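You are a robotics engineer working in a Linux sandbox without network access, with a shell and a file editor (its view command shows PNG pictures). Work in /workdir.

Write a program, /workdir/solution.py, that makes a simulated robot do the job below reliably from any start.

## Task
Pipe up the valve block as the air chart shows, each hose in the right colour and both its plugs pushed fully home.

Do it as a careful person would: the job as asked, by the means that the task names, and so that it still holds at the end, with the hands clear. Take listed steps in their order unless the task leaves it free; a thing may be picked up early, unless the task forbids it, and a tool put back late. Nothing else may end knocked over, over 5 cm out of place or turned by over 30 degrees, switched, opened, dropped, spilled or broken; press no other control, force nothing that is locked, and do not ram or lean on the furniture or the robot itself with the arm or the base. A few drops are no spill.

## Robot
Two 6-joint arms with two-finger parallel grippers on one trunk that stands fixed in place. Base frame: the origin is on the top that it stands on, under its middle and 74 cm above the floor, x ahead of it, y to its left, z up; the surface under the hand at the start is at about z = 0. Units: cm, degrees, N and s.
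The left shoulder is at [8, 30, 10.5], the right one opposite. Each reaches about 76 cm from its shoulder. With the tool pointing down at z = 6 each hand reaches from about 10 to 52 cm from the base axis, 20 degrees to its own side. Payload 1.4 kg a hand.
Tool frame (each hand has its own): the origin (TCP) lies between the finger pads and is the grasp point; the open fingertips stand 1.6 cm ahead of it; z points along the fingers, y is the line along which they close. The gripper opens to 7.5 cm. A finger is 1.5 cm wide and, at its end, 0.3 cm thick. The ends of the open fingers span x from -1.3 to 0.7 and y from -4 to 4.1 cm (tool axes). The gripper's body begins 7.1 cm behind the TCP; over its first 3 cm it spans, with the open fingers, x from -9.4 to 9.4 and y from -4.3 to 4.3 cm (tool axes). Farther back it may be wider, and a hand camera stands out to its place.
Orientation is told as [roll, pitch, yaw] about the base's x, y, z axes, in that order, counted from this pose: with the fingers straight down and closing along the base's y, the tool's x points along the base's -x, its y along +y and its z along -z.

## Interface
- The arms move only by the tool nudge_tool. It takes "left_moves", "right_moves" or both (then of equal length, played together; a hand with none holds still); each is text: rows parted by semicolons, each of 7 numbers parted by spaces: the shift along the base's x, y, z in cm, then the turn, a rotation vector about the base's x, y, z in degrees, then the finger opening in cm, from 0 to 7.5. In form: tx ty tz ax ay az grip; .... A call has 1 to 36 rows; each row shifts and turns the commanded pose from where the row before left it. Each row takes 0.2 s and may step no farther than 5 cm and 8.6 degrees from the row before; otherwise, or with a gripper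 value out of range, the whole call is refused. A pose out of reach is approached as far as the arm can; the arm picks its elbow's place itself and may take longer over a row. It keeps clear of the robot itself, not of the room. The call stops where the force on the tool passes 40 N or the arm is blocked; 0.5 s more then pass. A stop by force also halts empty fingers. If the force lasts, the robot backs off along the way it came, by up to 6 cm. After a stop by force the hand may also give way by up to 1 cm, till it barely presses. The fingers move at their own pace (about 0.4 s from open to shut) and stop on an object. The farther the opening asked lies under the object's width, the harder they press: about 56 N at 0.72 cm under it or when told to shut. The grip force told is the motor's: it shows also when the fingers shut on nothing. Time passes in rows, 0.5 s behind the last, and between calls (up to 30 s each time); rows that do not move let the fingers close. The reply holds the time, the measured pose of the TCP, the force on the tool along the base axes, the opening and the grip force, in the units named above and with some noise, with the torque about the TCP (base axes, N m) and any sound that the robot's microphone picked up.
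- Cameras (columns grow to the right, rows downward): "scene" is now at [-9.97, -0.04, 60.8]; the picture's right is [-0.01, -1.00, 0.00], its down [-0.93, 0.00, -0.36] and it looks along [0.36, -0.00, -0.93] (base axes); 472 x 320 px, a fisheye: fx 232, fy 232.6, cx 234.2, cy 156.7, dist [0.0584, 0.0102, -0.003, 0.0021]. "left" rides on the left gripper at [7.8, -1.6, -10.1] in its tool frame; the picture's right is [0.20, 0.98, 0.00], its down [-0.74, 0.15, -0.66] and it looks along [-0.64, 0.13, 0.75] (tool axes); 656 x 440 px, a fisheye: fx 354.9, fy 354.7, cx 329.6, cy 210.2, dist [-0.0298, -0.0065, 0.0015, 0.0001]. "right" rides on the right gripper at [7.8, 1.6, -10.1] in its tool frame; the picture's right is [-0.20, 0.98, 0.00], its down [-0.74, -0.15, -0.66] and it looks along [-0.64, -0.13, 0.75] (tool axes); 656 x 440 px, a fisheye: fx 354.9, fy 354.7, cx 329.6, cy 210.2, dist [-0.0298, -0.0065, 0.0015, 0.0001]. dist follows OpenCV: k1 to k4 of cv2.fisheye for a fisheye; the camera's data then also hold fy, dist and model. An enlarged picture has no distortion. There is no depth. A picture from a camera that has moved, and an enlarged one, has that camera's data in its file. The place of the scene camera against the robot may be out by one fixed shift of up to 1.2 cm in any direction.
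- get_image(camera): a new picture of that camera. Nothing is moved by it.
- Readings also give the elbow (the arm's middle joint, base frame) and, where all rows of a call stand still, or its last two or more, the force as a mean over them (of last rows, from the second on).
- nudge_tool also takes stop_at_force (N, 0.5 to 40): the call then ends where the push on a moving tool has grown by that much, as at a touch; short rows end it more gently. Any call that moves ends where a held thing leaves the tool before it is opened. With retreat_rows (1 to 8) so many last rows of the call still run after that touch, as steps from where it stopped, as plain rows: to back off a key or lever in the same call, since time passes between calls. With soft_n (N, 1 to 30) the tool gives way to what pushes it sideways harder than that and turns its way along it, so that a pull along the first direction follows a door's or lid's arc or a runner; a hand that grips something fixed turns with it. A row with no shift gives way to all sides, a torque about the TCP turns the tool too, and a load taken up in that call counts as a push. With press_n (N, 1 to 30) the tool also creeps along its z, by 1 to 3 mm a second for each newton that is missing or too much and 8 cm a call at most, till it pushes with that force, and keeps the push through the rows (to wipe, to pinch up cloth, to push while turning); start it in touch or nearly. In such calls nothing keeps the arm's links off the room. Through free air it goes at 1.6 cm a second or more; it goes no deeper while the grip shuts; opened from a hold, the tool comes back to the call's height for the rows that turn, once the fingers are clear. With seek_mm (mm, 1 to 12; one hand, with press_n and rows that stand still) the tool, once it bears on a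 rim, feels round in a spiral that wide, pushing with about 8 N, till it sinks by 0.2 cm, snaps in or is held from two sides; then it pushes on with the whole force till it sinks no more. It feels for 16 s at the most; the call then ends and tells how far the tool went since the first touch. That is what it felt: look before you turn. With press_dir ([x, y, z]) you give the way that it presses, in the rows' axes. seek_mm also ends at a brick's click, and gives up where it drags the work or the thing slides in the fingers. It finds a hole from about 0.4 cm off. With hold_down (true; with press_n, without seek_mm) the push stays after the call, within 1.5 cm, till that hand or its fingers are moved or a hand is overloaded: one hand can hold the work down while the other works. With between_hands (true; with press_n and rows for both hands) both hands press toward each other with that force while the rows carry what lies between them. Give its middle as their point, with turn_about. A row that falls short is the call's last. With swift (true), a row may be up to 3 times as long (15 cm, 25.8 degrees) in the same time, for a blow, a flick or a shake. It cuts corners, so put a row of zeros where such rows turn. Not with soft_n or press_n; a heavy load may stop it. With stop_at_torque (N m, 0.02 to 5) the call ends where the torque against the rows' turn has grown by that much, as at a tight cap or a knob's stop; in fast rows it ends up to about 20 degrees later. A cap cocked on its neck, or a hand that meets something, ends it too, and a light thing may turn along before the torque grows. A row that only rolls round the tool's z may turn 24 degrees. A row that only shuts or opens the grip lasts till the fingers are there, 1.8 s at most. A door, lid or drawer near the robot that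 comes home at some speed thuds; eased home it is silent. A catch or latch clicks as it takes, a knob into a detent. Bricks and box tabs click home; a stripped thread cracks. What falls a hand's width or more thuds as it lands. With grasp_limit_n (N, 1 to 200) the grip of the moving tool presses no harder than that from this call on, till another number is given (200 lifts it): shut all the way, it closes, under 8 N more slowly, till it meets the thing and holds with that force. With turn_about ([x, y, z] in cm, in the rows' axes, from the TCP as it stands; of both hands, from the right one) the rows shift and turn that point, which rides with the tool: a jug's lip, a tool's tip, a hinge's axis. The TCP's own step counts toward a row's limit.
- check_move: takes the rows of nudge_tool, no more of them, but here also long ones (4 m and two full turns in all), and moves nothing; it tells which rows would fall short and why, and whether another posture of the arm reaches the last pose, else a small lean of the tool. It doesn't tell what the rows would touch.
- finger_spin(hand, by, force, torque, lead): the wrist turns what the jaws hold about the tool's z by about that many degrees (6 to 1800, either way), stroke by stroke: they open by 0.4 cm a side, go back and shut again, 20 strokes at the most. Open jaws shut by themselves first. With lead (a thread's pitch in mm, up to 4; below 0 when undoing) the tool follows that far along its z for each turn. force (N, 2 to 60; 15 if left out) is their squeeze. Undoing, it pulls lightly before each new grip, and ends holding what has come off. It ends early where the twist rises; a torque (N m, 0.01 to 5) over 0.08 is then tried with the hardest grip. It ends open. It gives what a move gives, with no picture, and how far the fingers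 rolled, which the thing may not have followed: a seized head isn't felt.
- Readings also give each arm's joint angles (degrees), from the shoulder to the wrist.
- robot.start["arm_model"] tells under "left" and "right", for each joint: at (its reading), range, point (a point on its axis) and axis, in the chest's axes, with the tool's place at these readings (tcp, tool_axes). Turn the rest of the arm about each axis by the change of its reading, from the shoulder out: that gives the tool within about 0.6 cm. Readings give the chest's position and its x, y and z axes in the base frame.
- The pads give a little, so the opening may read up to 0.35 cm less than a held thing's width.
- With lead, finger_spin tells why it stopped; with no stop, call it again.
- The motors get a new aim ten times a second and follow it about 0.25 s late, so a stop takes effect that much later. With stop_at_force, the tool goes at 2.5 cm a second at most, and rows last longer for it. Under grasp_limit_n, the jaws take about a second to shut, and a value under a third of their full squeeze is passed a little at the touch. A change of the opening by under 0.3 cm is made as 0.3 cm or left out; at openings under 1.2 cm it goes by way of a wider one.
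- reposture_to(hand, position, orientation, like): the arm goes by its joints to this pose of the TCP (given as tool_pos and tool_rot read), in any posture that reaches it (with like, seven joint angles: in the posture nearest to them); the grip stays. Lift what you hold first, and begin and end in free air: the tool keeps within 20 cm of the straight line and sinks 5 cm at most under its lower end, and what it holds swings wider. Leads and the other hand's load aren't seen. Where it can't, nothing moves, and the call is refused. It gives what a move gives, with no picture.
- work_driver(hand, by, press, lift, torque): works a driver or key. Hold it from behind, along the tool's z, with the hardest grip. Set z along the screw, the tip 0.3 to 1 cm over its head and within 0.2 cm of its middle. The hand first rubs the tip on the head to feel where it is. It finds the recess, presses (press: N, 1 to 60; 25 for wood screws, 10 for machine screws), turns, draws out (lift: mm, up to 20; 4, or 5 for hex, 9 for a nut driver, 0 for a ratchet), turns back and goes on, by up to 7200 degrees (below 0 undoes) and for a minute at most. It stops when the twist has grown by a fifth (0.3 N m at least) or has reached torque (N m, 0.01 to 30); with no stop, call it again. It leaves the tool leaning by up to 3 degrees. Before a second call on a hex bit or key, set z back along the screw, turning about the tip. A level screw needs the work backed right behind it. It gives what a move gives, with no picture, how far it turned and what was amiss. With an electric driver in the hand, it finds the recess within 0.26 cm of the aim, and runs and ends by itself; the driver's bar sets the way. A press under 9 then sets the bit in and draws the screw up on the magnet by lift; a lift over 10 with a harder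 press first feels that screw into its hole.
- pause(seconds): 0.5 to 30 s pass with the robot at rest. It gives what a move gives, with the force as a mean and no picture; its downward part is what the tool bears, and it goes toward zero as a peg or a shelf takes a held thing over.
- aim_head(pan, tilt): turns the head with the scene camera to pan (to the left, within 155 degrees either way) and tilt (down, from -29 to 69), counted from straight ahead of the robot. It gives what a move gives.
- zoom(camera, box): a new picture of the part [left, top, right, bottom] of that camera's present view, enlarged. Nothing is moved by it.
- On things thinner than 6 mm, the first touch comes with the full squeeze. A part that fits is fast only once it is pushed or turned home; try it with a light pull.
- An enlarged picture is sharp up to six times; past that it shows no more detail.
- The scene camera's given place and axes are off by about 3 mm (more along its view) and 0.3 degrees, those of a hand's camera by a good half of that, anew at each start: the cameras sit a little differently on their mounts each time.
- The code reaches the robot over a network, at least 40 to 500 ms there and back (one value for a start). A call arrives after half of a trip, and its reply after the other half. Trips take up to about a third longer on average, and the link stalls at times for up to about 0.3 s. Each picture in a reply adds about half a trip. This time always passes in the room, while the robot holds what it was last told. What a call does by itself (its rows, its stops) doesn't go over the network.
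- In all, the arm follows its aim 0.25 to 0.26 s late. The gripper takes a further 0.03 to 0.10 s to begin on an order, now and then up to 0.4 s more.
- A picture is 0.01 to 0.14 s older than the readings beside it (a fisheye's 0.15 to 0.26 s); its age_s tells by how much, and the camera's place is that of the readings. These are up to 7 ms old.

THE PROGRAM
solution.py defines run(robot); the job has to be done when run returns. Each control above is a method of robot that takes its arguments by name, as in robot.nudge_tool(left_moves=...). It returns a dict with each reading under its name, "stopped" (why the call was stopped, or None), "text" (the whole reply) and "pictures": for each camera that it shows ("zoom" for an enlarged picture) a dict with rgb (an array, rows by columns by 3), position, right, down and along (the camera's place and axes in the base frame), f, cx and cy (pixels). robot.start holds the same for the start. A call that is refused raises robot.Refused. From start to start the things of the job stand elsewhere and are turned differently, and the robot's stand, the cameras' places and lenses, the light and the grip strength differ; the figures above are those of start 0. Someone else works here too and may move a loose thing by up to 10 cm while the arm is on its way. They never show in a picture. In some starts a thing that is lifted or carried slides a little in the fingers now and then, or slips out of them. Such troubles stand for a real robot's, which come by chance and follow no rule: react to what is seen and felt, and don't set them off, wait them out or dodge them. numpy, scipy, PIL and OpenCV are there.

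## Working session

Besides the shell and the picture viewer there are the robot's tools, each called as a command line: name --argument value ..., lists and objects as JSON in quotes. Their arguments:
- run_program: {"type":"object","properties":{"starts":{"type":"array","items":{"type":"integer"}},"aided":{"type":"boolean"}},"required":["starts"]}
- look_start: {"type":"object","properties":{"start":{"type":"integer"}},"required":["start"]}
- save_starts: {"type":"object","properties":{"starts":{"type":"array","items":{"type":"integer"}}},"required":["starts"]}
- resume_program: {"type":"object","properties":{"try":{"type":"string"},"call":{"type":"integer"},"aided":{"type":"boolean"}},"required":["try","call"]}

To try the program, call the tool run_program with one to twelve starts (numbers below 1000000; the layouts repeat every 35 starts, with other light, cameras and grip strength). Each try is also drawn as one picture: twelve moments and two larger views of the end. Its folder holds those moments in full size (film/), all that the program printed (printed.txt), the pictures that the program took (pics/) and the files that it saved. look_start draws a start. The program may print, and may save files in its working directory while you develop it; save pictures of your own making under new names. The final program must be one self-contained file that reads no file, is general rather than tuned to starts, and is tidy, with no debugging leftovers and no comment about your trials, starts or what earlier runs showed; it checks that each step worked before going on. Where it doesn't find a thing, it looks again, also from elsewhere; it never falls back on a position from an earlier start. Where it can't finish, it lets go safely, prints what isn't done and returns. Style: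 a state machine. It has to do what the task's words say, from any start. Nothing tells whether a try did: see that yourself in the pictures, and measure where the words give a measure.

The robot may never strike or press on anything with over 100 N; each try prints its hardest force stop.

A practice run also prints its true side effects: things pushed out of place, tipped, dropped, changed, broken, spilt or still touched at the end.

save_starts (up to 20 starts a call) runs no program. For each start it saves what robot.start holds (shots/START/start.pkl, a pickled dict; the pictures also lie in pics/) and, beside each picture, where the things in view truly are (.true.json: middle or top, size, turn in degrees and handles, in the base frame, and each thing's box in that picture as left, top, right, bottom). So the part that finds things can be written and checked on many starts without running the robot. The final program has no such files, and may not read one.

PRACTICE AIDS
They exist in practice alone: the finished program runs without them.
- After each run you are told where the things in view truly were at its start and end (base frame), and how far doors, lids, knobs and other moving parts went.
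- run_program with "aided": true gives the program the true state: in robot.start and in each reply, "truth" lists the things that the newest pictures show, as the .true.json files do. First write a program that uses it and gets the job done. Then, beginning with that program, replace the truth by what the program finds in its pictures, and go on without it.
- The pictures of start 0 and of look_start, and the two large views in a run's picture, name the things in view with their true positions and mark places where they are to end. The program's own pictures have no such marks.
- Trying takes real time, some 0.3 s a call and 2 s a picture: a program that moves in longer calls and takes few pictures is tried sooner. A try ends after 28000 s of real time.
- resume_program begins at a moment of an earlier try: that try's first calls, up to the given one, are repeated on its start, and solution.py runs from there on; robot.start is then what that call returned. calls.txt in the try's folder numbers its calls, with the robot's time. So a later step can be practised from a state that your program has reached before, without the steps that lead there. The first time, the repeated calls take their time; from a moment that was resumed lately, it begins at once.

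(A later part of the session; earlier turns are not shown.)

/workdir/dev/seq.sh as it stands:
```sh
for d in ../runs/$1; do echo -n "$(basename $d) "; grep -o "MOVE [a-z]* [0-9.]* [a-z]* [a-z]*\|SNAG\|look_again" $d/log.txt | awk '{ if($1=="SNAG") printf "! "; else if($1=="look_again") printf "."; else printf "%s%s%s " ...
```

run_program --starts '[105,76,154,148,149,155,151,142,141,143,144,145]' --aided true

```text
start 105: the program ran to its end; ended at 1028 s after 535 calls; force stops 0; side effects: none; picture: runs/021_start105/film.png
truly, at the start (base frame, cm): blue air hose middle [31.1, 28.4, 0.3]; blue hose plug middle [31.7, 47.4, 0.7], turned 177.0 degrees; blue hose plug middle [30.4, 9.3, 0.7], turned -2.0 degrees; blue air hose middle [17.5, 23.7, 0.3]; blue hose plug middle [23.6, 41.8, 0.7], turned 160.0 degrees; blue hose plug middle [11.3, 5.7, 0.7], turned -18.0 degrees; orange air hose middle [27.7, -7.7, 0.4]; orange hose plug middle [24.5, 11.0, 1.1], turned -179.0 degrees; orange hose plug middle [32.1, -26.3, 0.6], turned 13.0 degrees; orange air hose middle [19.4, -8.3, 0.4]; orange hose plug middle [15.9, 10.4, 0.6], turned -173.0 degrees; orange hose plug middle [24.5, -26.7, 0.6], turned 15.0 degrees; white air hose middle [23.0, 4.7, 0.5]; white hose plug middle [27.7, 28.8, 0.7], turned 169.0 degrees; white hose plug middle [15.2, -18.3, 0.7], turned -61.0 degrees; blue stock tote middle [32.0, -55.0, 3.8], turned -90.0 degrees
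truly, at the end (base frame, cm): blue air hose middle [28.1, 19.4, 3.0]; blue hose plug middle [36.8, 30.0, 4.5], turned 88.0 degrees; blue hose plug middle [36.8, 9.0, 4.5], turned 90.0 degrees; blue air hose middle [26.8, 18.0, 3.1]; blue hose plug middle [36.9, 23.0, 4.5], turned -90.0 degrees; blue hose plug middle [36.8, 13.0, 4.5], turned 91.0 degrees; orange air hose middle [26.8, -7.9, 3.1]; orange hose plug middle [36.8, -3.0, 4.5], turned 88.0 degrees; orange hose plug middle [36.8, -13.0, 4.5], turned 90.0 degrees; orange air hose middle [27.8, -8.7, 2.7]; orange hose plug middle [36.8, 1.0, 4.5], turned 79.0 degrees; orange hose plug middle [36.8, -18.0, 4.5], turned -91.0 degrees; white air hose middle [27.5, -11.3, 2.7]; white hose plug middle [36.8, 5.0, 4.5], turned 89.0 degrees; white hose plug middle [36.9, -28.5, 4.5], turned 92.0 degrees
All hoses are fitted.

start 76: the program ran to its end; ended at 984 s after 600 calls; force stops 0; side effects: none; picture: runs/021_start76/film.png
truly, at the start (base frame, cm): blue air hose middle [33.0, 21.5, 0.3]; blue hose plug middle [34.3, 40.5, 0.7], turned 1.0 degrees; blue hose plug middle [31.2, 2.6, 0.7], turned 156.0 degrees; blue air hose middle [31.4, 28.5, 0.6]; blue hose plug middle [28.7, 47.4, 0.6], turned -175.0 degrees; blue hose plug middle [35.7, 10.0, 0.7], turned 10.0 degrees; orange air hose middle [21.7, -11.9, 0.3]; orange hose plug middle [22.0, 7.1, 0.7], turned 178.0 degrees; orange hose plug middle [21.4, -30.9, 0.7], turned 0.0 degrees; orange air hose middle [30.1, -24.9, 0.3]; orange hose plug middle [32.7, -6.0, 0.7], turned 171.0 degrees; orange hose plug middle [27.7, -43.8, 0.7], turned -7.0 degrees; white air hose middle [18.1, -6.2, 0.3]; white hose plug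 middle [19.7, 18.2, 0.7], turned -3.0 degrees; white hose plug middle [16.7, -30.8, 0.7], turned -3.0 degrees; blue stock tote middle [32.0, 60.0, 3.8], turned -90.0 degrees
truly, at the end (base frame, cm): blue air hose middle [28.0, 14.4, 3.0]; blue hose plug middle [36.9, 25.0, 4.5], turned -90.0 degrees; blue hose plug middle [36.8, 4.0, 4.5], turned -90.0 degrees; blue air hose middle [26.8, 13.3, 3.1]; blue hose plug middle [36.8, 18.0, 4.5], turned 89.0 degrees; blue hose plug middle [36.8, 8.0, 4.5], turned -82.0 degrees; orange air hose middle [27.6, -13.5, 3.4]; orange hose plug middle [36.8, -23.0, 4.5], turned -90.0 degrees; orange air hose middle [27.6, -14.6, 2.7]; orange hose plug middle [36.8, -18.0, 4.5], turned -92.0 degrees; white air hose middle [27.1, -16.5, 2.2]; white hose plug middle [36.8, 0.0, 4.5], turned 79.0 degrees; white hose plug middle [36.8, -33.5, 4.5], turned -90.0 degrees
All hoses are fitted.

start 154: the program ran to its end; ended at 1688 s after 975 calls; force stops 0; side effects: none; picture: runs/021_start154/film.png
truly, at the start (base frame, cm): blue air hose middle [19.2, 22.2, 1.1]; blue hose plug middle [23.3, 40.8, 0.6], turned 168.0 degrees; blue hose plug middle [15.2, 3.6, 0.7], turned -12.0 degrees; blue air hose middle [20.2, 29.0, 0.5]; blue hose plug middle [14.2, 47.1, 0.6], turned -161.0 degrees; blue hose plug middle [27.4, 11.4, 0.7], turned 18.0 degrees; orange air hose middle [21.9, -7.6, 0.4]; orange hose plug middle [16.2, 10.5, 0.6], turned 22.0 degrees; orange hose plug middle [24.6, -26.4, 0.6], turned -176.0 degrees; orange air hose middle [29.0, -16.2, 0.3]; orange hose plug middle [28.5, 2.9, 0.7], turned 172.0 degrees; orange hose plug middle [29.4, -35.2, 0.7], turned 1.0 degrees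; white air hose middle [24.3, 14.3, 0.4]; white hose plug middle [27.4, 38.6, 0.7], turned -7.0 degrees; white hose plug middle [21.2, -10.1, 0.7], turned -131.0 degrees; blue stock tote middle [32.0, -50.0, 3.8], turned -90.0 degrees
truly, at the end (base frame, cm): blue air hose middle [30.6, 21.9, 2.8]; blue hose plug middle [36.8, 35.0, 4.5], turned -89.0 degrees; blue hose plug middle [36.8, 14.0, 4.5], turned 91.0 degrees; blue air hose middle [31.0, 17.1, 3.6]; blue hose plug middle [36.8, 27.9, 4.5], turned 93.0 degrees; blue hose plug middle [36.8, 18.0, 4.5], turned 93.0 degrees; orange air hose middle [27.6, -3.5, 3.9]; orange hose plug middle [36.8, 6.0, 4.5], turned 90.0 degrees; orange hose plug middle [36.8, -13.0, 4.5], turned 90.0 degrees; orange air hose middle [27.4, -4.4, 2.1]; orange hose plug middle [36.8, 2.0, 4.5], turned 79.0 degrees; orange hose plug middle [36.8, -8.0, 4.5], turned -93.0 degrees; white air hose middle [31.0, -2.7, 3.8]; white hose plug middle [36.8, 10.0, 4.5], turned 94.0 degrees; white hose plug middle [36.8, -23.4, 4.5], turned -93.0 degrees
All hoses are fitted.

start 148: the program ran to its end; ended at 1211 s after 679 calls; force stops 0; side effects: none; picture: runs/021_start148/film.png
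truly, at the start (base frame, cm): blue air hose middle [30.9, 28.2, 0.3]; blue hose plug middle [27.8, 47.0, 0.7], turned -172.0 degrees; blue hose plug middle [34.1, 9.4, 0.7], turned 10.0 degrees; blue air hose middle [15.6, 27.5, 0.5]; blue hose plug middle [13.8, 46.5, 0.6], turned -174.0 degrees; blue hose plug middle [18.1, 8.6, 0.7], turned 0.0 degrees; orange air hose middle [27.6, -1.2, 0.3]; orange hose plug middle [24.6, 17.6, 0.7], turned -172.0 degrees; orange hose plug middle [30.6, -20.0, 0.7], turned 10.0 degrees; orange air hose middle [13.9, 5.2, 0.3]; orange hose plug middle [15.1, 24.3, 0.7], turned -1.0 degrees; orange hose plug middle [12.8, -13.8, 0.7], turned 0.0 degrees; white air hose middle [17.4, 19.7, 0.3]; white hose plug middle [20.7, 44.1, 0.7], turned -7.0 degrees; white hose plug middle [14.2, -4.6, 0.7], turned -7.0 degrees; blue stock tote middle [32.0, -45.0, 3.8], turned -90.0 degrees
truly, at the end (base frame, cm): blue air hose middle [26.9, 27.6, 2.8]; blue hose plug middle [36.8, 33.0, 4.5], turned -89.0 degrees; blue hose plug middle [36.8, 23.0, 4.5], turned -91.0 degrees; blue air hose middle [28.2, 28.4, 4.1]; blue hose plug middle [36.9, 40.0, 4.5], turned 90.0 degrees; blue hose plug middle [36.8, 19.0, 4.5], turned 89.0 degrees; orange air hose middle [27.0, 2.2, 2.5]; orange hose plug middle [36.8, 7.0, 4.5], turned 49.0 degrees; orange hose plug middle [36.8, -3.0, 4.5], turned -90.0 degrees; orange air hose middle [27.7, 1.2, 3.2]; orange hose plug middle [36.8, 11.0, 4.5], turned -89.0 degrees; orange hose plug middle [36.8, -8.0, 4.5], turned 95.0 degrees; white air hose middle [27.1, -1.4, 3.0]; white hose plug middle [36.8, 15.0, 4.5], turned 90.0 degrees; white hose plug middle [36.8, -18.5, 4.5], turned 90.0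 degrees
All hoses are fitted.

start 149: the program ran to its end; ended at 1282 s after 717 calls; force stops 0; side effects: none; picture: runs/021_start149/film.png
truly, at the start (base frame, cm): blue air hose middle [33.5, 22.2, 0.4]; blue hose plug middle [32.6, 41.2, 0.6], turned -177.0 degrees; blue hose plug middle [34.8, 3.2, 0.7], turned 4.0 degrees; blue air hose middle [20.7, 30.9, 0.3]; blue hose plug middle [25.7, 49.2, 0.7], turned -19.0 degrees; blue hose plug middle [16.8, 12.3, 0.7], turned 165.0 degrees; orange air hose middle [32.0, -20.9, 0.4]; orange hose plug middle [30.5, -1.9, 1.2], turned 173.0 degrees; orange hose plug middle [34.6, -39.7, 0.6], turned 7.0 degrees; orange air hose middle [28.5, -10.4, 0.5]; orange hose plug middle [33.2, 7.9, 0.9], turned -26.0 degrees; orange hose plug middle [26.9, -29.3, 0.6], turned 178.0 degrees; white air hose middle [28.1, 10.5, 0.3]; white hose plug middle [23.3, 34.6, 0.7], turned 10.0 degrees; white hose plug middle [33.2, -13.5, 0.7], turned 10.0 degrees; blue stock tote middle [32.0, -55.0, 3.8], turned -90.0 degrees
truly, at the end (base frame, cm): blue air hose middle [26.9, 18.4, 3.1]; blue hose plug middle [36.8, 13.0, 4.5], turned -92.0 degrees; blue air hose middle [28.1, 19.4, 3.0]; blue hose plug middle [36.8, 30.0, 4.5], turned -90.0 degrees; blue hose plug middle [36.8, 9.0, 4.5], turned -91.0 degrees; orange air hose middle [27.1, -9.3, 2.5]; orange hose plug middle [36.8, -3.0, 4.5], turned -89.0 degrees; orange hose plug middle [36.8, -13.0, 4.5], turned -92.0 degrees; orange air hose middle [27.6, -8.6, 3.5]; orange hose plug middle [36.8, 1.0, 4.5], turned -89.0 degrees; orange hose plug middle [36.8, -18.0, 4.5], turned -102.0 degrees; white air hose middle [27.8, -12.4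, 3.3]; white hose plug middle [36.8, -28.5, 4.5], turned -90.0 degrees
All hoses are fitted.

start 155: the program ran to its end; ended at 1205 s after 673 calls; force stops 0; side effects: none; picture: runs/021_start155/film.png
truly, at the start (base frame, cm): blue air hose middle [32.6, 19.5, 0.3]; blue hose plug middle [31.1, 38.5, 0.7], turned -177.0 degrees; blue hose plug middle [34.1, 0.5, 0.7], turned 5.0 degrees; blue air hose middle [17.8, 13.5, 0.3]; blue hose plug middle [23.2, 31.7, 0.7], turned 163.0 degrees; blue hose plug middle [12.5, -4.8, 0.7], turned -16.0 degrees; orange air hose middle [18.3, -12.5, 0.5]; orange hose plug middle [17.3, 6.5, 0.6], turned 1.0 degrees; orange hose plug middle [19.4, -31.6, 0.7], turned -169.0 degrees; orange air hose middle [21.0, -20.4, 0.3]; orange hose plug middle [25.6, -2.0, 0.7], turned 162.0 degrees; orange hose plug middle [16.4, -38.9, 0.7], turned -13.0 degrees; white air hose middle [27.6, 5.3, 0.3]; white hose plug middle [27.4, 29.8, 0.7], turned 1.0 degrees; white hose plug middle [27.8, -19.3, 0.7], turned 1.0 degrees; blue stock tote middle [32.0, 60.0, 3.8], turned -90.0 degrees
truly, at the end (base frame, cm): blue air hose middle [26.8, 13.1, 3.0]; blue hose plug middle [36.8, 18.0, 4.5], turned -90.0 degrees; blue hose plug middle [36.8, 8.0, 4.5], turned -90.0 degrees; blue air hose middle [28.1, 14.4, 3.0]; blue hose plug middle [36.8, 25.0, 4.5], turned -90.0 degrees; blue hose plug middle [36.8, 4.0, 4.5], turned 91.0 degrees; orange air hose middle [26.8, -12.8, 3.1]; orange hose plug middle [36.8, -18.0, 4.5], turned 88.0 degrees; orange air hose middle [27.8, -13.1, 2.9]; orange hose plug middle [36.8, -4.0, 4.5], turned -64.0 degrees; orange hose plug middle [36.8, -23.0, 4.5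], turned -91.0 degrees; white air hose middle [27.7, -16.1, 2.2]; white hose plug middle [36.8, 0.0, 4.5], turned 86.0 degrees; white hose plug middle [36.8, -33.5, 4.5], turned -92.0 degrees
All hoses are fitted.

start 151: the program ran to its end; ended at 907 s after 583 calls; force stops 0; side effects: none; picture: runs/021_start151/film.png
truly, at the start (base frame, cm): blue air hose middle [30.9, 27.6, 0.3]; blue hose plug middle [32.9, 46.6, 0.7], turned 173.0 degrees; blue hose plug middle [28.9, 8.7, 0.7], turned -5.0 degrees; blue air hose middle [14.1, 16.8, 0.3]; blue hose plug middle [11.2, -2.0, 0.7], turned -11.0 degrees; orange air hose middle [31.7, -18.9, 0.3]; orange hose plug middle [31.2, 0.1, 0.7], turned -180.0 degrees; orange hose plug middle [32.2, -37.9, 0.7], turned 2.0 degrees; orange air hose middle [16.2, -12.7, 0.5]; orange hose plug middle [22.1, 5.2, 0.7], turned 156.0 degrees; orange hose plug middle [14.9, -31.5, 0.6], turned 3.0 degrees; white air hose middle [18.1, -11.5, 0.3]; white hose plug middle [16.2, 12.9, 0.7], turned 5.0 degrees; white hose plug middle [20.1, -36.0, 0.7], turned 5.0 degrees; blue stock tote middle [32.0, 60.0, 3.8], turned -90.0 degrees; blue stock tote middle [62.0, 60.0, 3.8], turned -90.0 degrees
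truly, at the end (base frame, cm): blue air hose middle [26.9, 13.1, 2.6]; blue hose plug middle [36.8, 18.0, 4.5], turned -90.0 degrees; blue hose plug middle [36.8, 8.0, 4.5], turned -94.0 degrees; blue air hose middle [28.0, 14.4, 3.4]; blue hose plug middle [36.8, 25.0, 4.5], turned -90.0 degrees; blue hose plug middle [36.8, 4.0, 4.5], turned 91.0 degrees; orange air hose middle [27.8, -13.4, 2.8]; orange hose plug middle [36.8, -23.0, 4.5], turned -90.0 degrees; orange air hose middle [26.9, -12.9, 3.0]; orange hose plug middle [36.8, -18.0, 4.5], turned 92.0 degrees; white air hose middle [27.6, -16.8, 2.2]; white hose plug middle [36.8, 0.0, 4.5], turned 90.0 degrees; white hose plug middle [36.8, -33.5, 4.5], turned 90.0 degrees
All hoses are fitted.

start 142: the program ran to its end; ended at 963 s after 529 calls; force stops 0; side effects: none; picture: runs/021_start142/film.png
truly, at the start (base frame, cm): blue air hose middle [31.1, 22.2, 0.3]; blue hose plug middle [31.9, 41.2, 0.7], turned 176.0 degrees; blue hose plug middle [30.3, 3.1, 0.7], turned -2.0 degrees; blue air hose middle [26.0, 26.5, 0.3]; blue hose plug middle [28.1, 45.5, 0.7], turned 172.0 degrees; blue hose plug middle [24.0, 7.6, 0.7], turned -6.0 degrees; orange air hose middle [31.7, -26.8, 0.3]; orange hose plug middle [31.7, -7.7, 0.7], turned 179.0 degrees; orange hose plug middle [31.8, -45.8, 0.7], turned 1.0 degrees; orange air hose middle [21.2, -24.3, 0.3]; orange hose plug middle [18.4, -5.5, 0.7], turned -173.0 degrees; orange hose plug middle [24.0, -43.2, 0.7], turned 9.0 degrees; white air hose middle [16.6, 6.5, 0.3]; white hose plug middle [14.7, 31.0, 0.7], turned 5.0 degrees; white hose plug middle [18.6, -18.0, 0.7], turned 5.0 degrees; blue stock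 tote middle [32.0, 60.0, 3.8], turned -90.0 degrees
truly, at the end (base frame, cm): blue air hose middle [27.0, 13.1, 2.6]; blue air hose middle [28.0, 14.5, 3.3]; orange air hose middle [27.7, -13.4, 2.9]; orange hose plug middle [36.8, -23.0, 4.5], turned -103.0 degrees; orange air hose middle [26.8, -13.0, 3.0]; orange hose plug middle [36.8, -18.0, 4.5], turned 94.0 degrees; white air hose middle [27.5, -16.8, 2.3]; white hose plug middle [36.8, -33.5, 4.5], turned 87.0 degrees
All hoses are fitted.

start 141: the program ran to its end; ended at 994 s after 577 calls; force stops 0; side effects: none; picture: runs/021_start141/film.png
truly, at the start (base frame, cm): blue air hose middle [25.9, 22.4, 0.3]; blue hose plug middle [20.5, 40.6, 0.7], turned -165.0 degrees; blue hose plug middle [31.4, 4.1, 0.7], turned 17.0 degrees; blue air hose middle [15.1, 14.4, 0.3]; blue hose plug middle [18.4, 33.2, 0.7], turned 171.0 degrees; blue hose plug middle [11.6, -4.3, 0.7], turned 169.0 degrees; orange air hose middle [25.5, -16.0, 0.3]; orange hose plug middle [22.4, 2.8, 0.7], turned -174.0 degrees; orange hose plug middle [29.1, -34.7, 0.7], turned 10.0 degrees; orange air hose middle [19.6, -24.1, 0.4]; orange hose plug middle [26.4, -6.3, 0.7], turned -119.0 degrees; white air hose middle [16.5, -5.4, 0.6]; white hose plug middle [8.8, 17.6, 0.7], turned 26.0 degrees; white hose plug middle [21.6, -29.4, 0.7], turned -156.0 degrees; blue stock tote middle [32.0, 60.0, 3.8], turned -90.0 degrees; blue stock tote middle [62.0, 60.0, 3.8], turned -90.0 degrees
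truly, at the end (base frame, cm): blue air hose middle [28.1, 14.4, 3.0]; blue air hose middle [26.8, 13.1, 3.0]; orange air hose middle [27.5, -13.2, 2.6]; orange hose plug middle [36.8, -18.0, 4.5], turned -91.0 degrees; orange air hose middle [27.6, -13.6, 3.1]; orange hose plug middle [36.8, -23.0, 4.5], turned -90.0 degrees; white air hose middle [27.4, -15.7, 3.0]; white hose plug middle [36.8, -33.5, 4.5], turned 89.0 degrees
All hoses are fitted.

start 143: the program ran to its end; ended at 1069 s after 623 calls; force stops 0; side effects: none; picture: runs/021_start143/film.png
truly, at the start (base frame, cm): blue air hose middle [21.4, 12.1, 0.7]; blue hose plug middle [23.1, 30.3, 0.6], turned 7.0 degrees; blue hose plug middle [11.3, -3.0, 0.7], turned 133.0 degrees; blue air hose middle [31.4, 26.6, 0.3]; blue hose plug middle [29.7, 45.6, 0.7], turned -176.0 degrees; blue hose plug middle [33.1, 7.6, 0.7], turned 6.0 degrees; orange air hose middle [33.7, -27.9, 0.3]; orange hose plug middle [32.0, -8.9, 0.7], turned -176.0 degrees; orange hose plug middle [35.5, -46.8, 0.7], turned 6.0 degrees; orange air hose middle [14.4, -13.1, 0.4]; orange hose plug middle [11.0, 5.5, 0.7], turned 18.0 degrees; white air hose middle [17.8, 9.9, 0.3]; white hose plug middle [19.2, 34.2, 0.7], turned -10.0 degrees; white hose plug middle [16.6, -14.6, 0.7], turned -9.0 degrees; blue stock tote middle [32.0, 60.0, 3.8], turned -90.0 degrees; blue stock tote middle [62.0, 60.0, 3.8], turned -90.0 degrees
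truly, at the end (base frame, cm): blue air hose middle [28.0, 14.5, 3.2]; blue air hose middle [26.8, 13.1, 3.1]; orange air hose middle [27.7, -13.5, 3.0]; orange hose plug middle [36.8, -23.0, 4.5], turned 97.0 degrees; orange air hose middle [26.8, -12.9, 3.0]; orange hose plug middle [36.8, -18.0, 4.5], turned -90.0 degrees; white air hose middle [27.5, -16.8, 2.2]; white hose plug middle [36.8, -33.5, 4.5], turned -91.0 degrees
All hoses are fitted.

start 144: the program ran to its end; ended at 1032 s after 551 calls; force stops 0; side effects: none; picture: runs/021_start144/film.png
truly, at the start (base frame, cm): blue air hose middle [33.2, 27.7, 0.3]; blue hose plug middle [33.9, 46.8, 0.7], turned 177.0 degrees; blue hose plug middle [32.5, 8.7, 0.7], turned -1.0 degrees; blue air hose middle [25.4, 26.6, 0.3]; blue hose plug middle [23.0, 45.5, 0.7], turned -174.0 degrees; blue hose plug middle [27.8, 7.7, 0.7], turned 8.0 degrees; orange air hose middle [31.3, -22.6, 0.3]; orange hose plug middle [31.3, -3.5, 0.7], turned 179.0 degrees; orange hose plug middle [31.3, -41.6, 0.7], turned 1.0 degrees; orange air hose middle [20.9, -14.8, 0.4]; orange hose plug middle [16.0, 3.6, 0.7], turned 13.0 degrees; orange hose plug middle [25.3, -33.3, 0.6], turned -167.0 degrees; white air hose middle [16.0, 5.3, 0.5]; white hose plug middle [14.5, 29.2, 0.6], turned 9.0 degrees; white hose plug middle [8.2, -16.7, 0.6], turned 141.0 degrees; blue stock tote middle [32.0, 60.0, 3.8], turned -90.0 degrees
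truly, at the end (base frame, cm): blue air hose middle [26.9, 13.0, 3.1]; blue hose plug middle [36.8, 18.0, 4.5], turned 90.0 degrees; blue hose plug middle [36.8, 8.0, 4.5], turned 90.0 degrees; blue air hose middle [28.0, 14.6, 3.0]; blue hose plug middle [36.8, 25.0, 4.5], turned 89.0 degrees; blue hose plug middle [36.8, 4.0, 4.5], turned -92.0 degrees; orange air hose middle [26.9, -12.8, 3.0]; orange hose plug middle [36.8, -8.0, 4.5], turned 90.0 degrees; orange hose plug middle [36.8, -18.0, 4.5], turned 91.0 degrees; orange air hose middle [27.8, -13.8, 2.7]; orange hose plug middle [36.8, -4.0, 4.5], turned -89.0 degrees; orange hose plug middle [36.8, -23.0, 4.5], turned -90.0 degrees; white air hose middle [27.4, -16.3, 2.7]; white hose plug middle [36.8, 0.0, 4.5], turned 89.0 degrees; white hose plug middle [36.8, -33.5, 4.5], turned -90.0 degrees
All hoses are fitted.

start 145: the program ran to its end; ended at 837 s after 528 calls; force stops 0; side effects: none; picture: runs/021_start145/film.png
truly, at the start (base frame, cm): blue air hose middle [32.4, 25.5, 0.3]; blue hose plug middle [33.3, 44.5, 0.7], turned 176.0 degrees; blue hose plug middle [31.5, 6.5, 0.7], turned -2.0 degrees; blue air hose middle [18.8, 13.0, 0.6]; blue hose plug middle [24.8, 31.0, 0.6], turned -17.0 degrees; blue hose plug middle [10.1, -3.8, 0.7], turned 159.0 degrees; orange air hose middle [27.6, -16.9, 0.6]; orange hose plug middle [18.8, -0.3, 0.6], turned 36.0 degrees; orange hose plug middle [31.8, -35.2, 0.6], turned -172.0 degrees; orange air hose middle [14.7, -12.9, 0.4]; orange hose plug middle [13.9, 6.1, 0.6], turned 2.0 degrees; white air hose middle [25.1, -6.1, 0.3]; white hose plug middle [28.5, 18.2, 0.7], turned -7.0 degrees; white hose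 plug middle [21.7, -30.5, 0.7], turned -8.0 degrees; blue stock tote middle [32.0, 60.0, 3.8], turned -90.0 degrees; blue stock tote middle [62.0, 60.0, 3.8], turned -90.0 degrees
truly, at the end (base frame, cm): blue air hose middle [27.0, 13.1, 2.7]; blue air hose middle [28.0, 14.5, 3.4]; orange air hose middle [26.9, -13.0, 2.9]; orange hose plug middle [36.8, -18.0, 4.5], turned -90.0 degrees; orange air hose middle [27.6, -13.4, 3.3]; orange hose plug middle [36.9, -23.0, 4.5], turned -90.0 degrees; white air hose middle [27.5, -16.7, 2.2]; white hose plug middle [36.8, -33.5, 4.5], turned -91.0 degrees
All hoses are fitted.
```

```bash
cd /workdir/dev; ls; ls ../runs | tail -15; bash seq.sh '021_*' | cut -c1-400; grep -c BUG ../runs/021_*/log.txt
```

```text
a1.py
a2.py
a3.py
a4.py
base.py
build.sh
cam.py
depths.py
drift.py
e1.py
e2.py
e3.py
e4.py
e5.py
e6.py
e7.py
e8.py
e9.py
grips.py
h1.py
h2.py
h3.py
h4.py
h5.py
h6.py
h7.py
h8.py
held.pkl
held2.pkl
heldrows.pkl
heldrows2.pkl
heldset.py
heldset2.py
heldtest.py
heldtest2.py
lib.py
m1.py
m2.py
m3.py
mont.py
o1.py
o2.py
o3.py
o4.py
o5.py
o6.pkl
o6.py
offrows.pkl
offs.py
probe15.py
rec.py
replay.py
s1.py
s10.py
s11.py
s12.py
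s13.py
s14.py
s2.py
s3.py
s4.py
s5.py
s6.py
s7.py
s8.py
s9.py
seq.sh
shiftrows.npy
src
src_014
src_016
src_018
src_019
src_020
src_021
sumlog.py
t1.py
t10.py
t11.py
t12.py
t13.py
t14.py
t15.py
t16.py
t17.py
t18.py
t19.py
t2.py
t20.py
t21.py
t22.py
t23.py
t24.py
t25.py
t26.py
t27.py
t28.py
t29.py
t3.py
t4.py
t5.py
t6.py
t7.py
t8.py
t9.py
t_ik.py
tidy.py
tied.pkl
u1.py
u2.py
v.py
020_start124
020_start46
020_start86
021_start105
021_start141
021_start142
021_start143
021_start144
021_start145
021_start148
021_start149
021_start151
021_start154
021_start155
021_start76
021_start105 Fro Fro Fro Fro Flw Srw Frw Flb Flb Flb Flb 
021_start141 Flb Slb Flb Flb Srb Flb Fro Fro Sro Fro Slo Fro Frw Frw 
021_start142 Fro Fro Fro Slo Fro Flb Flb Flb Flb Srw Frw Slw Frw 
021_start143 Fro Fro Flb Flb Flb Slb Flb Fro Slo Fro Srw Flw Slw Frw 
021_start144 Fro Fro Fro Fro Frw Srw Frw Flb Flb Flb Flb 
021_start145 Fro Fro Frw Frw Flb Flb Flb Slb Flb Fro Slo Fro 
021_start148 Flb Flb Fro Flo Flo Fro ! Slo Fro Flb Slb Slb ! Slb Slb Slb Flb Flw Srw Frw 
021_start149 Flb Slb Slb Flb Flb Srb Flb Fro Slo Fro Srw ! Srw Srw ! Frw Srw Frw Fro Fro 
021_start151 Flb Flb Fro Fro Fro Slo Fro Frw Frw Flb Srb Flb 
021_start154 Fro Fro Flb Flb Flw Srw Slw Slw Srw ! ! Slw Srw Frw ! Srw Flb Slb Flb Slw Srw Srw Frw Fro Fro Plo 
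021_start155 Flb Flb Flb Flb Flw Srw Frw Fro Sro Sro Sro Sro Fro ! Sro Fro Fro Fro 
021_start76 Fro Sro Fro Fro Fro Frw Slw ! Slw Frw Flb Slb Flb Slb ! Srb ! Flb Flb 
../runs/021_start105/log.txt:0
../runs/021_start141/log.txt:0
../runs/021_start142/log.txt:0
../runs/021_start143/log.txt:0
../runs/021_start144/log.txt:0
../runs/021_start145/log.txt:0
../runs/021_start148/log.txt:0
../runs/021_start149/log.txt:0
../runs/021_start151/log.txt:0
../runs/021_start154/log.txt:0
../runs/021_start155/log.txt:0
../runs/021_start76/log.txt:0
```

```bash
cd /workdir/dev; wc -l src/*; cat build.sh; grep -E "MOVE|SNAG|BUG" ../runs/021_start154/log.txt | cut -c1-260; cat ../runs/021_start154/printed.txt | tail -40 | cut -c1-250
```

```text
   50 src/p0_head.py
  257 src/p1_geom.py
  234 src/p2_jig.py
  178 src/p3_plug.py
  270 src/p4_table.py
  404 src/p5_plan.py
  144 src/p6_rig.py
  436 src/p7_job.py
 1973 total
#!/bin/bash
# build.sh dev | clean
cd /workdir
if [ "$1" = clean ]; then cat dev/src/p*.py | grep -v '# DEV$' | cat -s > /tmp/s.py; python dev/tidy.py /tmp/s.py > solution.py
else cat dev/src/p*.py dev/rec.py "${@:2}" > solution.py; fi
python -m py_compile solution.py && wc -l solution.py
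[14 10s p10] MOVE fit 0.08 right orange [28.6   3.15  0.7 ] 90.00 port 6 (0, 0) grip [28.6   1.37  1.57] [90. 38.  0.] goal [30.    2.22  5.37] laid None
[60 87s p29] MOVE fit 2.30 right orange [ 26.94 -27.53   0.7 ] -75.00 port 7 (15, 0) grip [ 26.32 -25.88   1.57] [-60.  38.   0.] goal [30.   -7.78  5.37] laid None
[138 197s p63] MOVE fit 0.34 left blue [14.73 47.35  0.7 ] 97.50 port 1 (0, 0) grip [14.96 45.58  1.57] [97.5 38.   0. ] goal [29.99 28.22  5.37] laid None
[190 276s p87] MOVE fit 1.19 left blue [27.79  9.01  0.7 ] -45.00 port 2 (0, 0) grip [26.53 10.27  1.57] [-45.  38.   0.] goal [30.   18.22  5.37] laid None
[239 351s p108] MOVE fit 0.00 left white [27.67 39.15  0.7 ] 82.50 port 4 (0, 0) grip [27.44 37.38  1.57] [82.5 38.   0. ] goal [30.   10.22  5.37] laid None
[284 431s p127] MOVE shift 11.08 right white [ 21.33 -13.95   0.7 ] -97.50 port None (0.0, 0.0) grip [22.03 -9.29  1.18] [85.51  8.    0.  ] goal [ 28.39 -20.51   2.08] laid [ 30.22 -25.51   0.7 ]
[303 485s p134] MOVE shift 13.80 left white [ 29.2  -24.55   0.7 ] -90.00 port None (0.0, 0.0) grip [27.35 -4.44  1.18] [-94.49   8.     0.  ] goal [26.44  5.52  2.08] laid [ 28.28 -14.59   0.7 ]
[322 533s p141] MOVE shift 14.43 left white [ 27.4  -17.95   0.7 ] -90.00 port None (0.0, 0.0) grip [22.46  5.98  1.18] [-50.98   8.     0.  ] goal [20.44 15.77  2.08] laid [25.38 -8.16  0.7 ]
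[341 579s p148] MOVE shift 11.58 right white [23.54 -9.13  0.7 ] -75.00 port None (0.0, 0.0) grip [20.39  4.47  1.18] [88.51  8.    0.  ] goal [ 24.22 -11.77   2.08] laid [ 28.09 -26.18   0.7 ]
[350 616s p149] SNAG the hand did not arrive 
[351 628s p149] SNAG the hand did not arrive 
[361 643s p155] MOVE shift 11.55 left white [ 24.41 -11.51   0.7 ] -67.50 port None (0.0, 0.0) grip [19.7  -2.46  1.18] [-53.98   8.     0.  ] goal [21.85  7.3   2.08] laid [26.57 -1.74  0.7 ]
[380 691s p162] MOVE shift 6.01 right white [28.19 -0.79  0.7 ] -45.00 port None (0.0, 0.0) grip [23.43  4.24  1.18] [138.02   8.     0.  ] goal [ 27.57 -18.26   2.08] laid [ 30.22 -25.51   0.7 ]
[399 747s p169] MOVE fit 9.21 right white [ 33.71 -15.79   0.7 ] 22.50 port 9 (0, -14) grip [ 31.99 -16.28   1.54] [ 22.5  38.  -14. ] goal [ 30.01 -23.28   5.37] laid None
[476 842s p197] SNAG the plug does not go home 
[494 873s p203] MOVE shift 6.24 right white [ 33.48 -15.92   0.7 ] 30.00 port None (0.0, 0.0) grip [ 27.67 -17.07   1.18] [122.95   8.     0.  ] goal [ 27.57 -18.26   2.08] laid [ 30.22 -25.51   0.7 ]
[513 919s p210] MOVE fit 4.75 left blue [18.29  7.39  0.7 ] -157.50 port 0 (15, 14) grip [19.72  8.39  1.54] [-142.5   38.    14. ] goal [29.99 35.22  5.37] laid None
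[668 1119s p277] MOVE shift 2.58 left blue [26.53  2.85  0.7 ] -97.50 port None (0.0, 0.0) grip [27.21 10.99  1.18] [-89.98   8.     0.  ] goal [19.46 17.22  2.08] laid [17.19  8.74  0.7 ]
[687 1169s p284] MOVE fit 0.47 left blue [18.61  7.01  0.7 ] -135.00 port 3 (0, 0) grip [19.87  8.27  1.57] [-135.   38.    0.] goal [30.   14.22  5.37] laid None
[738 1251s p306] MOVE shift 13.24 left white [ 32.15 -10.4    0.7 ] 0.00 port None (0.0, 0.0) grip [24.84  4.22  1.18] [-92.98   8.     0.  ] goal [20.37 13.17  2.08] laid [27.68 -1.46  0.7 ]
[757 1298s p313] MOVE shift 13.40 right white [25.31 -3.19  0.7 ] 22.50 port None (0.0, 0.0) grip [17.57 -0.33  1.18] [111.02   8.     0.  ] goal [12.6   8.35  2.08] laid [20.35  5.49  0.7 ]
[776 1348s p320] MOVE shift 9.08 right white [20.28  3.48  0.7 ] 30.00 port None (0.0, 0.0) grip [13.68  2.52  1.18] [118.51   8.     0.  ] goal [ 25.78 -17.56   2.08] laid [ 28.09 -26.18   0.7 ]
[795 1402s p327] MOVE fit 1.33 right white [ 30.15 -15.4    0.7 ] 0.00 port 9 (0, 0) grip [ 28.37 -15.4    1.57] [-0. 38.  0.] goal [ 30.01 -23.28   5.37] laid None
[851 1480s p351] MOVE fit 0.23 right orange [ 30.13 -27.04   0.7 ] -52.50 port 8 (0, 0) grip [ 29.05 -25.63   1.57] [-52.5  38.    0. ] goal [ 30.   -12.78   5.37] laid None
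[896 1554s p370] MOVE fit 0.04 right orange [14.06 12.13  0.7 ] 105.00 port 5 (0, 0) grip [14.52 10.41  1.57] [105.  38.   0.] goal [30.    6.22  5.37] laid None
[944 1633s p390] MOVE push 0.00 left orange [36.84  2.22  4.5 ] 0.02 port 6 (0.0, 0.0) grip [35.06  2.22  5.37] [ 0.02 38.    0.  ] goal None laid None
All hoses are fitted.
```

```bash
cd /workdir/dev; cat src/p0_head* src/p1*
```

```text
"""Pipe up the valve block as the air chart shows.

The head camera finds the fittings, reads the chart and maps the hoses. Each plug is then
taken by its body, lined up with its fitting in the hand camera and pushed until it snaps home.
Lengths are in cm, angles in degrees, forces in N.
"""
import collections
import heapq
import itertools
from dataclasses import dataclass
from operator import itemgetter

import cv2
import numpy as np
from scipy import ndimage
from scipy.optimize import least_squares, linear_sum_assignment
from scipy.spatial.transform import Rotation

AHEAD, LEFT, UP = np.eye(3)

# The robot.
SIDES = {"left": 1, "right": -1}
ARM_BASE = {"left": np.array([6.0, 30.0, 0.0]), "right": np.array([6.0, -30.0, 0.0])}
TOOL_DOWN = np.diag([-1.0, 1.0, -1.0])
JOINT_LIMITS = np.array([[-148, 173], [-88, 118], [2, 175], [-88, 88], [2, 178], [-118, 118]])
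LEAST_ELBOW = 49.0
SHOULDER, UPPER_ARM, FOREARM, ELBOW_CRANK, WRIST_LINK = (2.0, 10.5), 26.4, 25.2, 13.75, 7.36
WRIST = np.array([-4.4, 0.0, -16.63])
JOINT_STIFFNESS = np.array([400.0, 400.0, 400.0, 13.0, 13.0, 13.0])
LEAN = 38.0
TRAVEL_Z = 19.0

# The jig, in its own frame: origin in the mouth of the middle fitting, x into the block.
PORT_Y = np.array([25.0, 18.0, 8.0, 4.0, 0.0, -4.0, -8.0, -18.0, -23.0, -33.5])
VALVE_PORTS = [2, 3, 4, 5, 6]
OTHER_PORTS = [0, 1, 7, 8, 9]
PORT_Z = 4.5
FACE_X = 0.835
BORE_R = 0.41
CHART_FOOT = np.array([19.75, 0.0, 7.0])
CHART_TILT = 17.9
CHART_ROWS = (20.95, 16.5, 12.0, 7.5, 3.05)

# The plug, measured back from its tip.
PLUG_LENGTH, BODY_FRONT, COLLAR_FRONT = 4.5, 1.6, 4.2
STEM_R, BODY_R, COLLAR_R = 0.3, 0.7, 0.63
COLOURS = ("blue", "orange", "white")
HOSE_LENGTH = {"blue": 34.2, "orange": 34.2, "white": 45.5}
HOME_DEPTH = 1.58


# ---------------------------------------------------------------- geometry

def unit(v):
    v = np.asarray(v, float)
    return v / np.maximum(np.linalg.norm(v, axis=-1, keepdims=True), 1e-12)


def heading(angle):
    a = np.radians(angle)
    return np.stack([np.cos(a), np.sin(a), np.zeros_like(a)], axis=-1)


def bearing(v):
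    return np.degrees(np.arctan2(v[..., 1], v[..., 0]))


def wrap(angle):
    return (angle + 180.0) % 360.0 - 180.0


def spin(vector):
    return Rotation.from_rotvec(vector, degrees=True).as_matrix()


def spin_of(matrix):
    return Rotation.from_matrix(matrix).as_rotvec(degrees=True)


def turn_onto(a, b):
    """The smallest rotation vector that turns direction a onto direction b."""
    axis = np.cross(a, b)
    return unit(axis) * np.degrees(np.arctan2(np.linalg.norm(axis), a @ b))


@dataclass
class Pose:
    pos: np.ndarray
    rot: np.ndarray

    def __matmul__(self, other):
        return Pose(self.place(other.pos), self.rot @ other.rot)

    def inverse(self):
        return Pose(-self.rot.T @ self.pos, self.rot.T)

    def place(self, points):
        return np.asarray(points) @ self.rot.T + self.pos

    def local(self, points):
        return (np.asarray(points) - self.pos) @ self.rot

    def shifted(self, shift):
        return Pose(self.pos + shift, self.rot)

    def turned(self, vector, about):
        turn = spin(vector)
        return Pose(about + turn @ (self.pos - about), turn @ self.rot)

    def toward(self, other, share):
        turn = spin(share * spin_of(other.rot @ self.rot.T))
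        return Pose(self.pos + share * (other.pos - self.pos), turn @ self.rot)


ORIGIN = Pose(np.zeros(3), np.eye(3))


def tool_axes(yaw, lean=LEAN, roll=0.0):
    """Fingers down and leaning toward `yaw`, then rolled about that heading."""
    return spin(UP * yaw) @ spin(AHEAD * roll) @ spin(-LEFT * lean) @ TOOL_DOWN


def tool_angles(rot):
    """The yaw, lean and roll that tool_axes takes."""
    yaw, roll, pitch = Rotation.from_matrix(rot @ TOOL_DOWN).as_euler("ZXY", degrees=True)
    return np.array([yaw, -pitch, roll])


def arm_joints(side, pose):
    """The joint angles that give a tool pose, or come nearest to it."""
    wrist = pose.place(WRIST)
    azimuth = bearing(wrist - ARM_BASE[side])
    out, across = heading(azimuth), heading(azimuth + 90.0)
    fingers = pose.rot[:, 2]
    last = unit(fingers - (fingers @ across) * across)
    knuckle = wrist - WRIST_LINK * last - ARM_BASE[side]
    reach, height = knuckle @ out - SHOULDER[0], knuckle[2] - SHOULDER[1]
    span = np.clip(np.hypot(reach, height), 5.0, UPPER_ARM + FOREARM - 0.3)
    shoulder = np.degrees(np.arctan2(reach, height)
                          - np.arccos((UPPER_ARM**2 + span**2 - FOREARM**2) / (2 * UPPER_ARM * span)))
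    elbow = ELBOW_CRANK + np.degrees(np.arccos((span**2 - UPPER_ARM**2 - FOREARM**2) / (2 * UPPER_ARM * FOREARM)))
    pitch = wrap(np.degrees(np.arctan2(last @ out, last[2])) - shoulder - elbow)
    swing = 90.0 + SIDES[side] * np.degrees(np.arcsin(fingers @ across))
    roll = SIDES[side] * turn_onto(np.cross(across, last), pose.rot[:, 0]) @ -fingers
    return np.array([-SIDES[side] * azimuth, shoulder, elbow, pitch, swing, roll])


def arm_pose(side, joints):
    """The tool pose that joint angles give."""
    turn, shoulder, elbow, pitch, swing, roll = joints
    out, across = heading(-SIDES[side] * turn), heading(90.0 - SIDES[side] * turn)

    def link(angle):
        return np.sin(np.radians(angle)) * out + np.cos(np.radians(angle)) * UP

    last = link(shoulder + elbow + pitch)
    wrist = (ARM_BASE[side] + SHOULDER[0] * out + SHOULDER[1] * UP + UPPER_ARM * link(shoulder)
             + FOREARM * link(shoulder + elbow - ELBOW_CRANK) + WRIST_LINK * last)
    fingers = np.sin(np.radians(swing)) * last - SIDES[side] * np.cos(np.radians(swing)) * across
    back = spin(-SIDES[side] * roll * fingers) @ np.cross(across, last)
    rot = np.column_stack([back, np.cross(fingers, back), fingers])
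    return Pose(wrist - rot @ WRIST, rot)


def joint_margin(side, pose):
    """How far the joints are from their ends, and the arm from being stretched."""
    joints = arm_joints(side, pose)
    return min((joints - JOINT_LIMITS[:, 0]).min(), (JOINT_LIMITS[:, 1] - joints).min(), joints[2] - LEAST_ELBOW)


def strained(side, pose, point, force):
    """The pose to ask for so that the soft joints hold `pose` while `point` pushes with `force`."""
    joints, carried = arm_joints(side, pose), pose.local(point)
    levers = np.array([arm_pose(side, joints + step).place(carried) - point for step in np.eye(6) * 0.01])
    torques = levers @ force / 100.0 / np.radians(0.01)
    return arm_pose(side, joints + np.degrees(torques / JOINT_STIFFNESS))


def straight(start, goal):
    """Poses along a straight line, without the start."""
    turn = np.linalg.norm(spin_of(goal.rot @ start.rot.T))
    count = int(max(np.linalg.norm(goal.pos - start.pos) / 2.5, turn / 7.0)) + 1
    return [start.toward(goal, share) for share in np.linspace(0, 1, count + 1)[1:]]


def swung(side, start, goal):
    """Poses that the hand passes when all joints turn evenly, without the start."""
    first, last = (np.clip(arm_joints(side, pose), *JOINT_LIMITS.T) for pose in (start, goal))
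    count = int(np.abs(last - first).max() / 5.0) + 1
    return [arm_pose(side, joints) for joints in np.linspace(first, last, count + 1)[1:]]


# ---------------------------------------------------------------- pictures

class Picture:
    """A white-balanced picture with its lens and the pose of its camera."""

    def __init__(self, data, gains=None):
        rgb = np.asarray(data["rgb"], np.float32)
        self.gains = self.grey_gains(rgb) if gains is None else gains
        self.rgb = rgb * self.gains
        u, _, v = np.linalg.svd(np.array([data["right"], data["down"], data["along"]]).T)
        self.pose = Pose(np.array(data["position"], float), u @ v)
        self.focal = np.array([data["f"], data.get("fy", data["f"])], float)
        self.centre = np.array([data["cx"], data["cy"]], float)
        self.dist = data["dist"] if data.get("model") == "fisheye" else None
        self.size = np.array(rgb.shape[1::-1])

    @staticmethod
    def grey_gains(rgb):
        pixels = cv2.blur(rgb, (5, 5))[::4, ::4].reshape(-1, 3) + 1.0
        level = pixels.mean(axis=1)
        pixels = pixels[(level > np.percentile(level, 45)) & (level < 245)]
        tint = np.median(pixels / pixels.mean(axis=1, keepdims=True), axis=0)
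        return (1.0 / tint).astype(np.float32)

    def bent(self, angle):
        square = angle * angle
        k = self.dist
        return 1 + square * (k[0] + square * (k[1] + square * (k[2] + square * k[3])))

    def pixels(self, points, pose=None):
        q = (pose or self.pose).local(points)
        if self.dist is None:
            scale = 1.0 / np.maximum(q[..., 2], 1e-3)
        else:
            radius = np.maximum(np.hypot(q[..., 0], q[..., 1]), 1e-9)
            angle = np.arctan2(radius, q[..., 2])
            scale = angle * self.bent(angle) / radius
        return q[..., :2] * scale[..., None] * self.focal + self.centre

    def inside(self, pixels, border=0.0):
        return ((pixels >= border) & (pixels <= self.size - 1 - border)).all(axis=-1)

    def colours(self, points, pose=None):
        return lookup(self.rgb, self.pixels(points, pose))


def best_view(pictures, point):
    return min(pictures, key=lambda picture: np.abs(picture.pixels(point) - picture.size / 2).max())


def lookup(image, pixels):
    """Bilinear samples of an image at an array of (column, row) places."""
    flat = np.clip(pixels.reshape(-1, 2), -1e4, 1e4).astype(np.float32)
    padded = np.resize(flat, (len(flat) // 1024 + 1, 1024, 2))
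    values = cv2.remap(image, padded, None, cv2.INTER_LINEAR, borderMode=cv2.BORDER_REPLICATE)
    channels = image.shape[2:]
    return values.reshape((-1,) + channels)[:len(flat)].reshape(pixels.shape[:-1] + channels)


def sheet(centre, right, down, half_width, half_height, step):
    """A grid of points on a plane, laid out like a picture."""
    columns = np.arange(-round(half_width / step), round(half_width / step) + 1) * step
    rows = np.arange(-round(half_height / step), round(half_height / step) + 1) * step
    return centre + columns[None, :, None] * right + rows[:, None, None] * down


def ramp(values, low, high):
    return np.clip((values - low) / (high - low), 0.0, 1.0)


def blur(image, sigma):
    return cv2.GaussianBlur(image, (0, 0), sigma)


def brightness(rgb):
    return rgb.mean(axis=-1)


def ring_blue(rgb):
    red, green, blue = np.moveaxis(rgb, -1, 0)
    return ramp((blue - np.maximum(red, green)) / (blue + 12), 0.1, 0.35)


def brass(rgb):
    red, green, blue = np.moveaxis(rgb, -1, 0)
    return (ramp((np.minimum(red, green) - blue) / (red + 12), 0.1, 0.3)
            * ramp((red - green) / (red + 12), 0.5, 0.35))


def hose_blue(rgb):
    red, green, blue = np.moveaxis(rgb, -1, 0)
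    return ramp((blue - red) / (blue + 12), 0.25, 0.55) * ramp((green - red) / (blue + 12), 0.1, 0.22)


def hose_orange(rgb):
    red, green, _ = np.moveaxis(rgb, -1, 0)
    return ramp((red - green) / (red + 12), 0.25, 0.45)


def hose_colour(rgb):
    return COLOURS[np.argmax([hose_blue(rgb).mean(), hose_orange(rgb).mean(), 0.4])]


def peak_offset(before, peak, after):
    bend = np.minimum(before - 2 * peak + after, -1e-9)
    return np.clip(0.5 * (before - after) / bend, -0.5, 0.5)


def best_match(scores):
    """The top of a score map as (column, row), finer than a pixel, and its height."""
    inner = scores[1:-1, 1:-1]
    row, column = np.add(np.unravel_index(inner.argmax(), inner.shape), 1)
    return np.array([column + peak_offset(*scores[row, column - 1:column + 2]),
                     row + peak_offset(*scores[row - 1:row + 2, column])]), scores[row, column]
```

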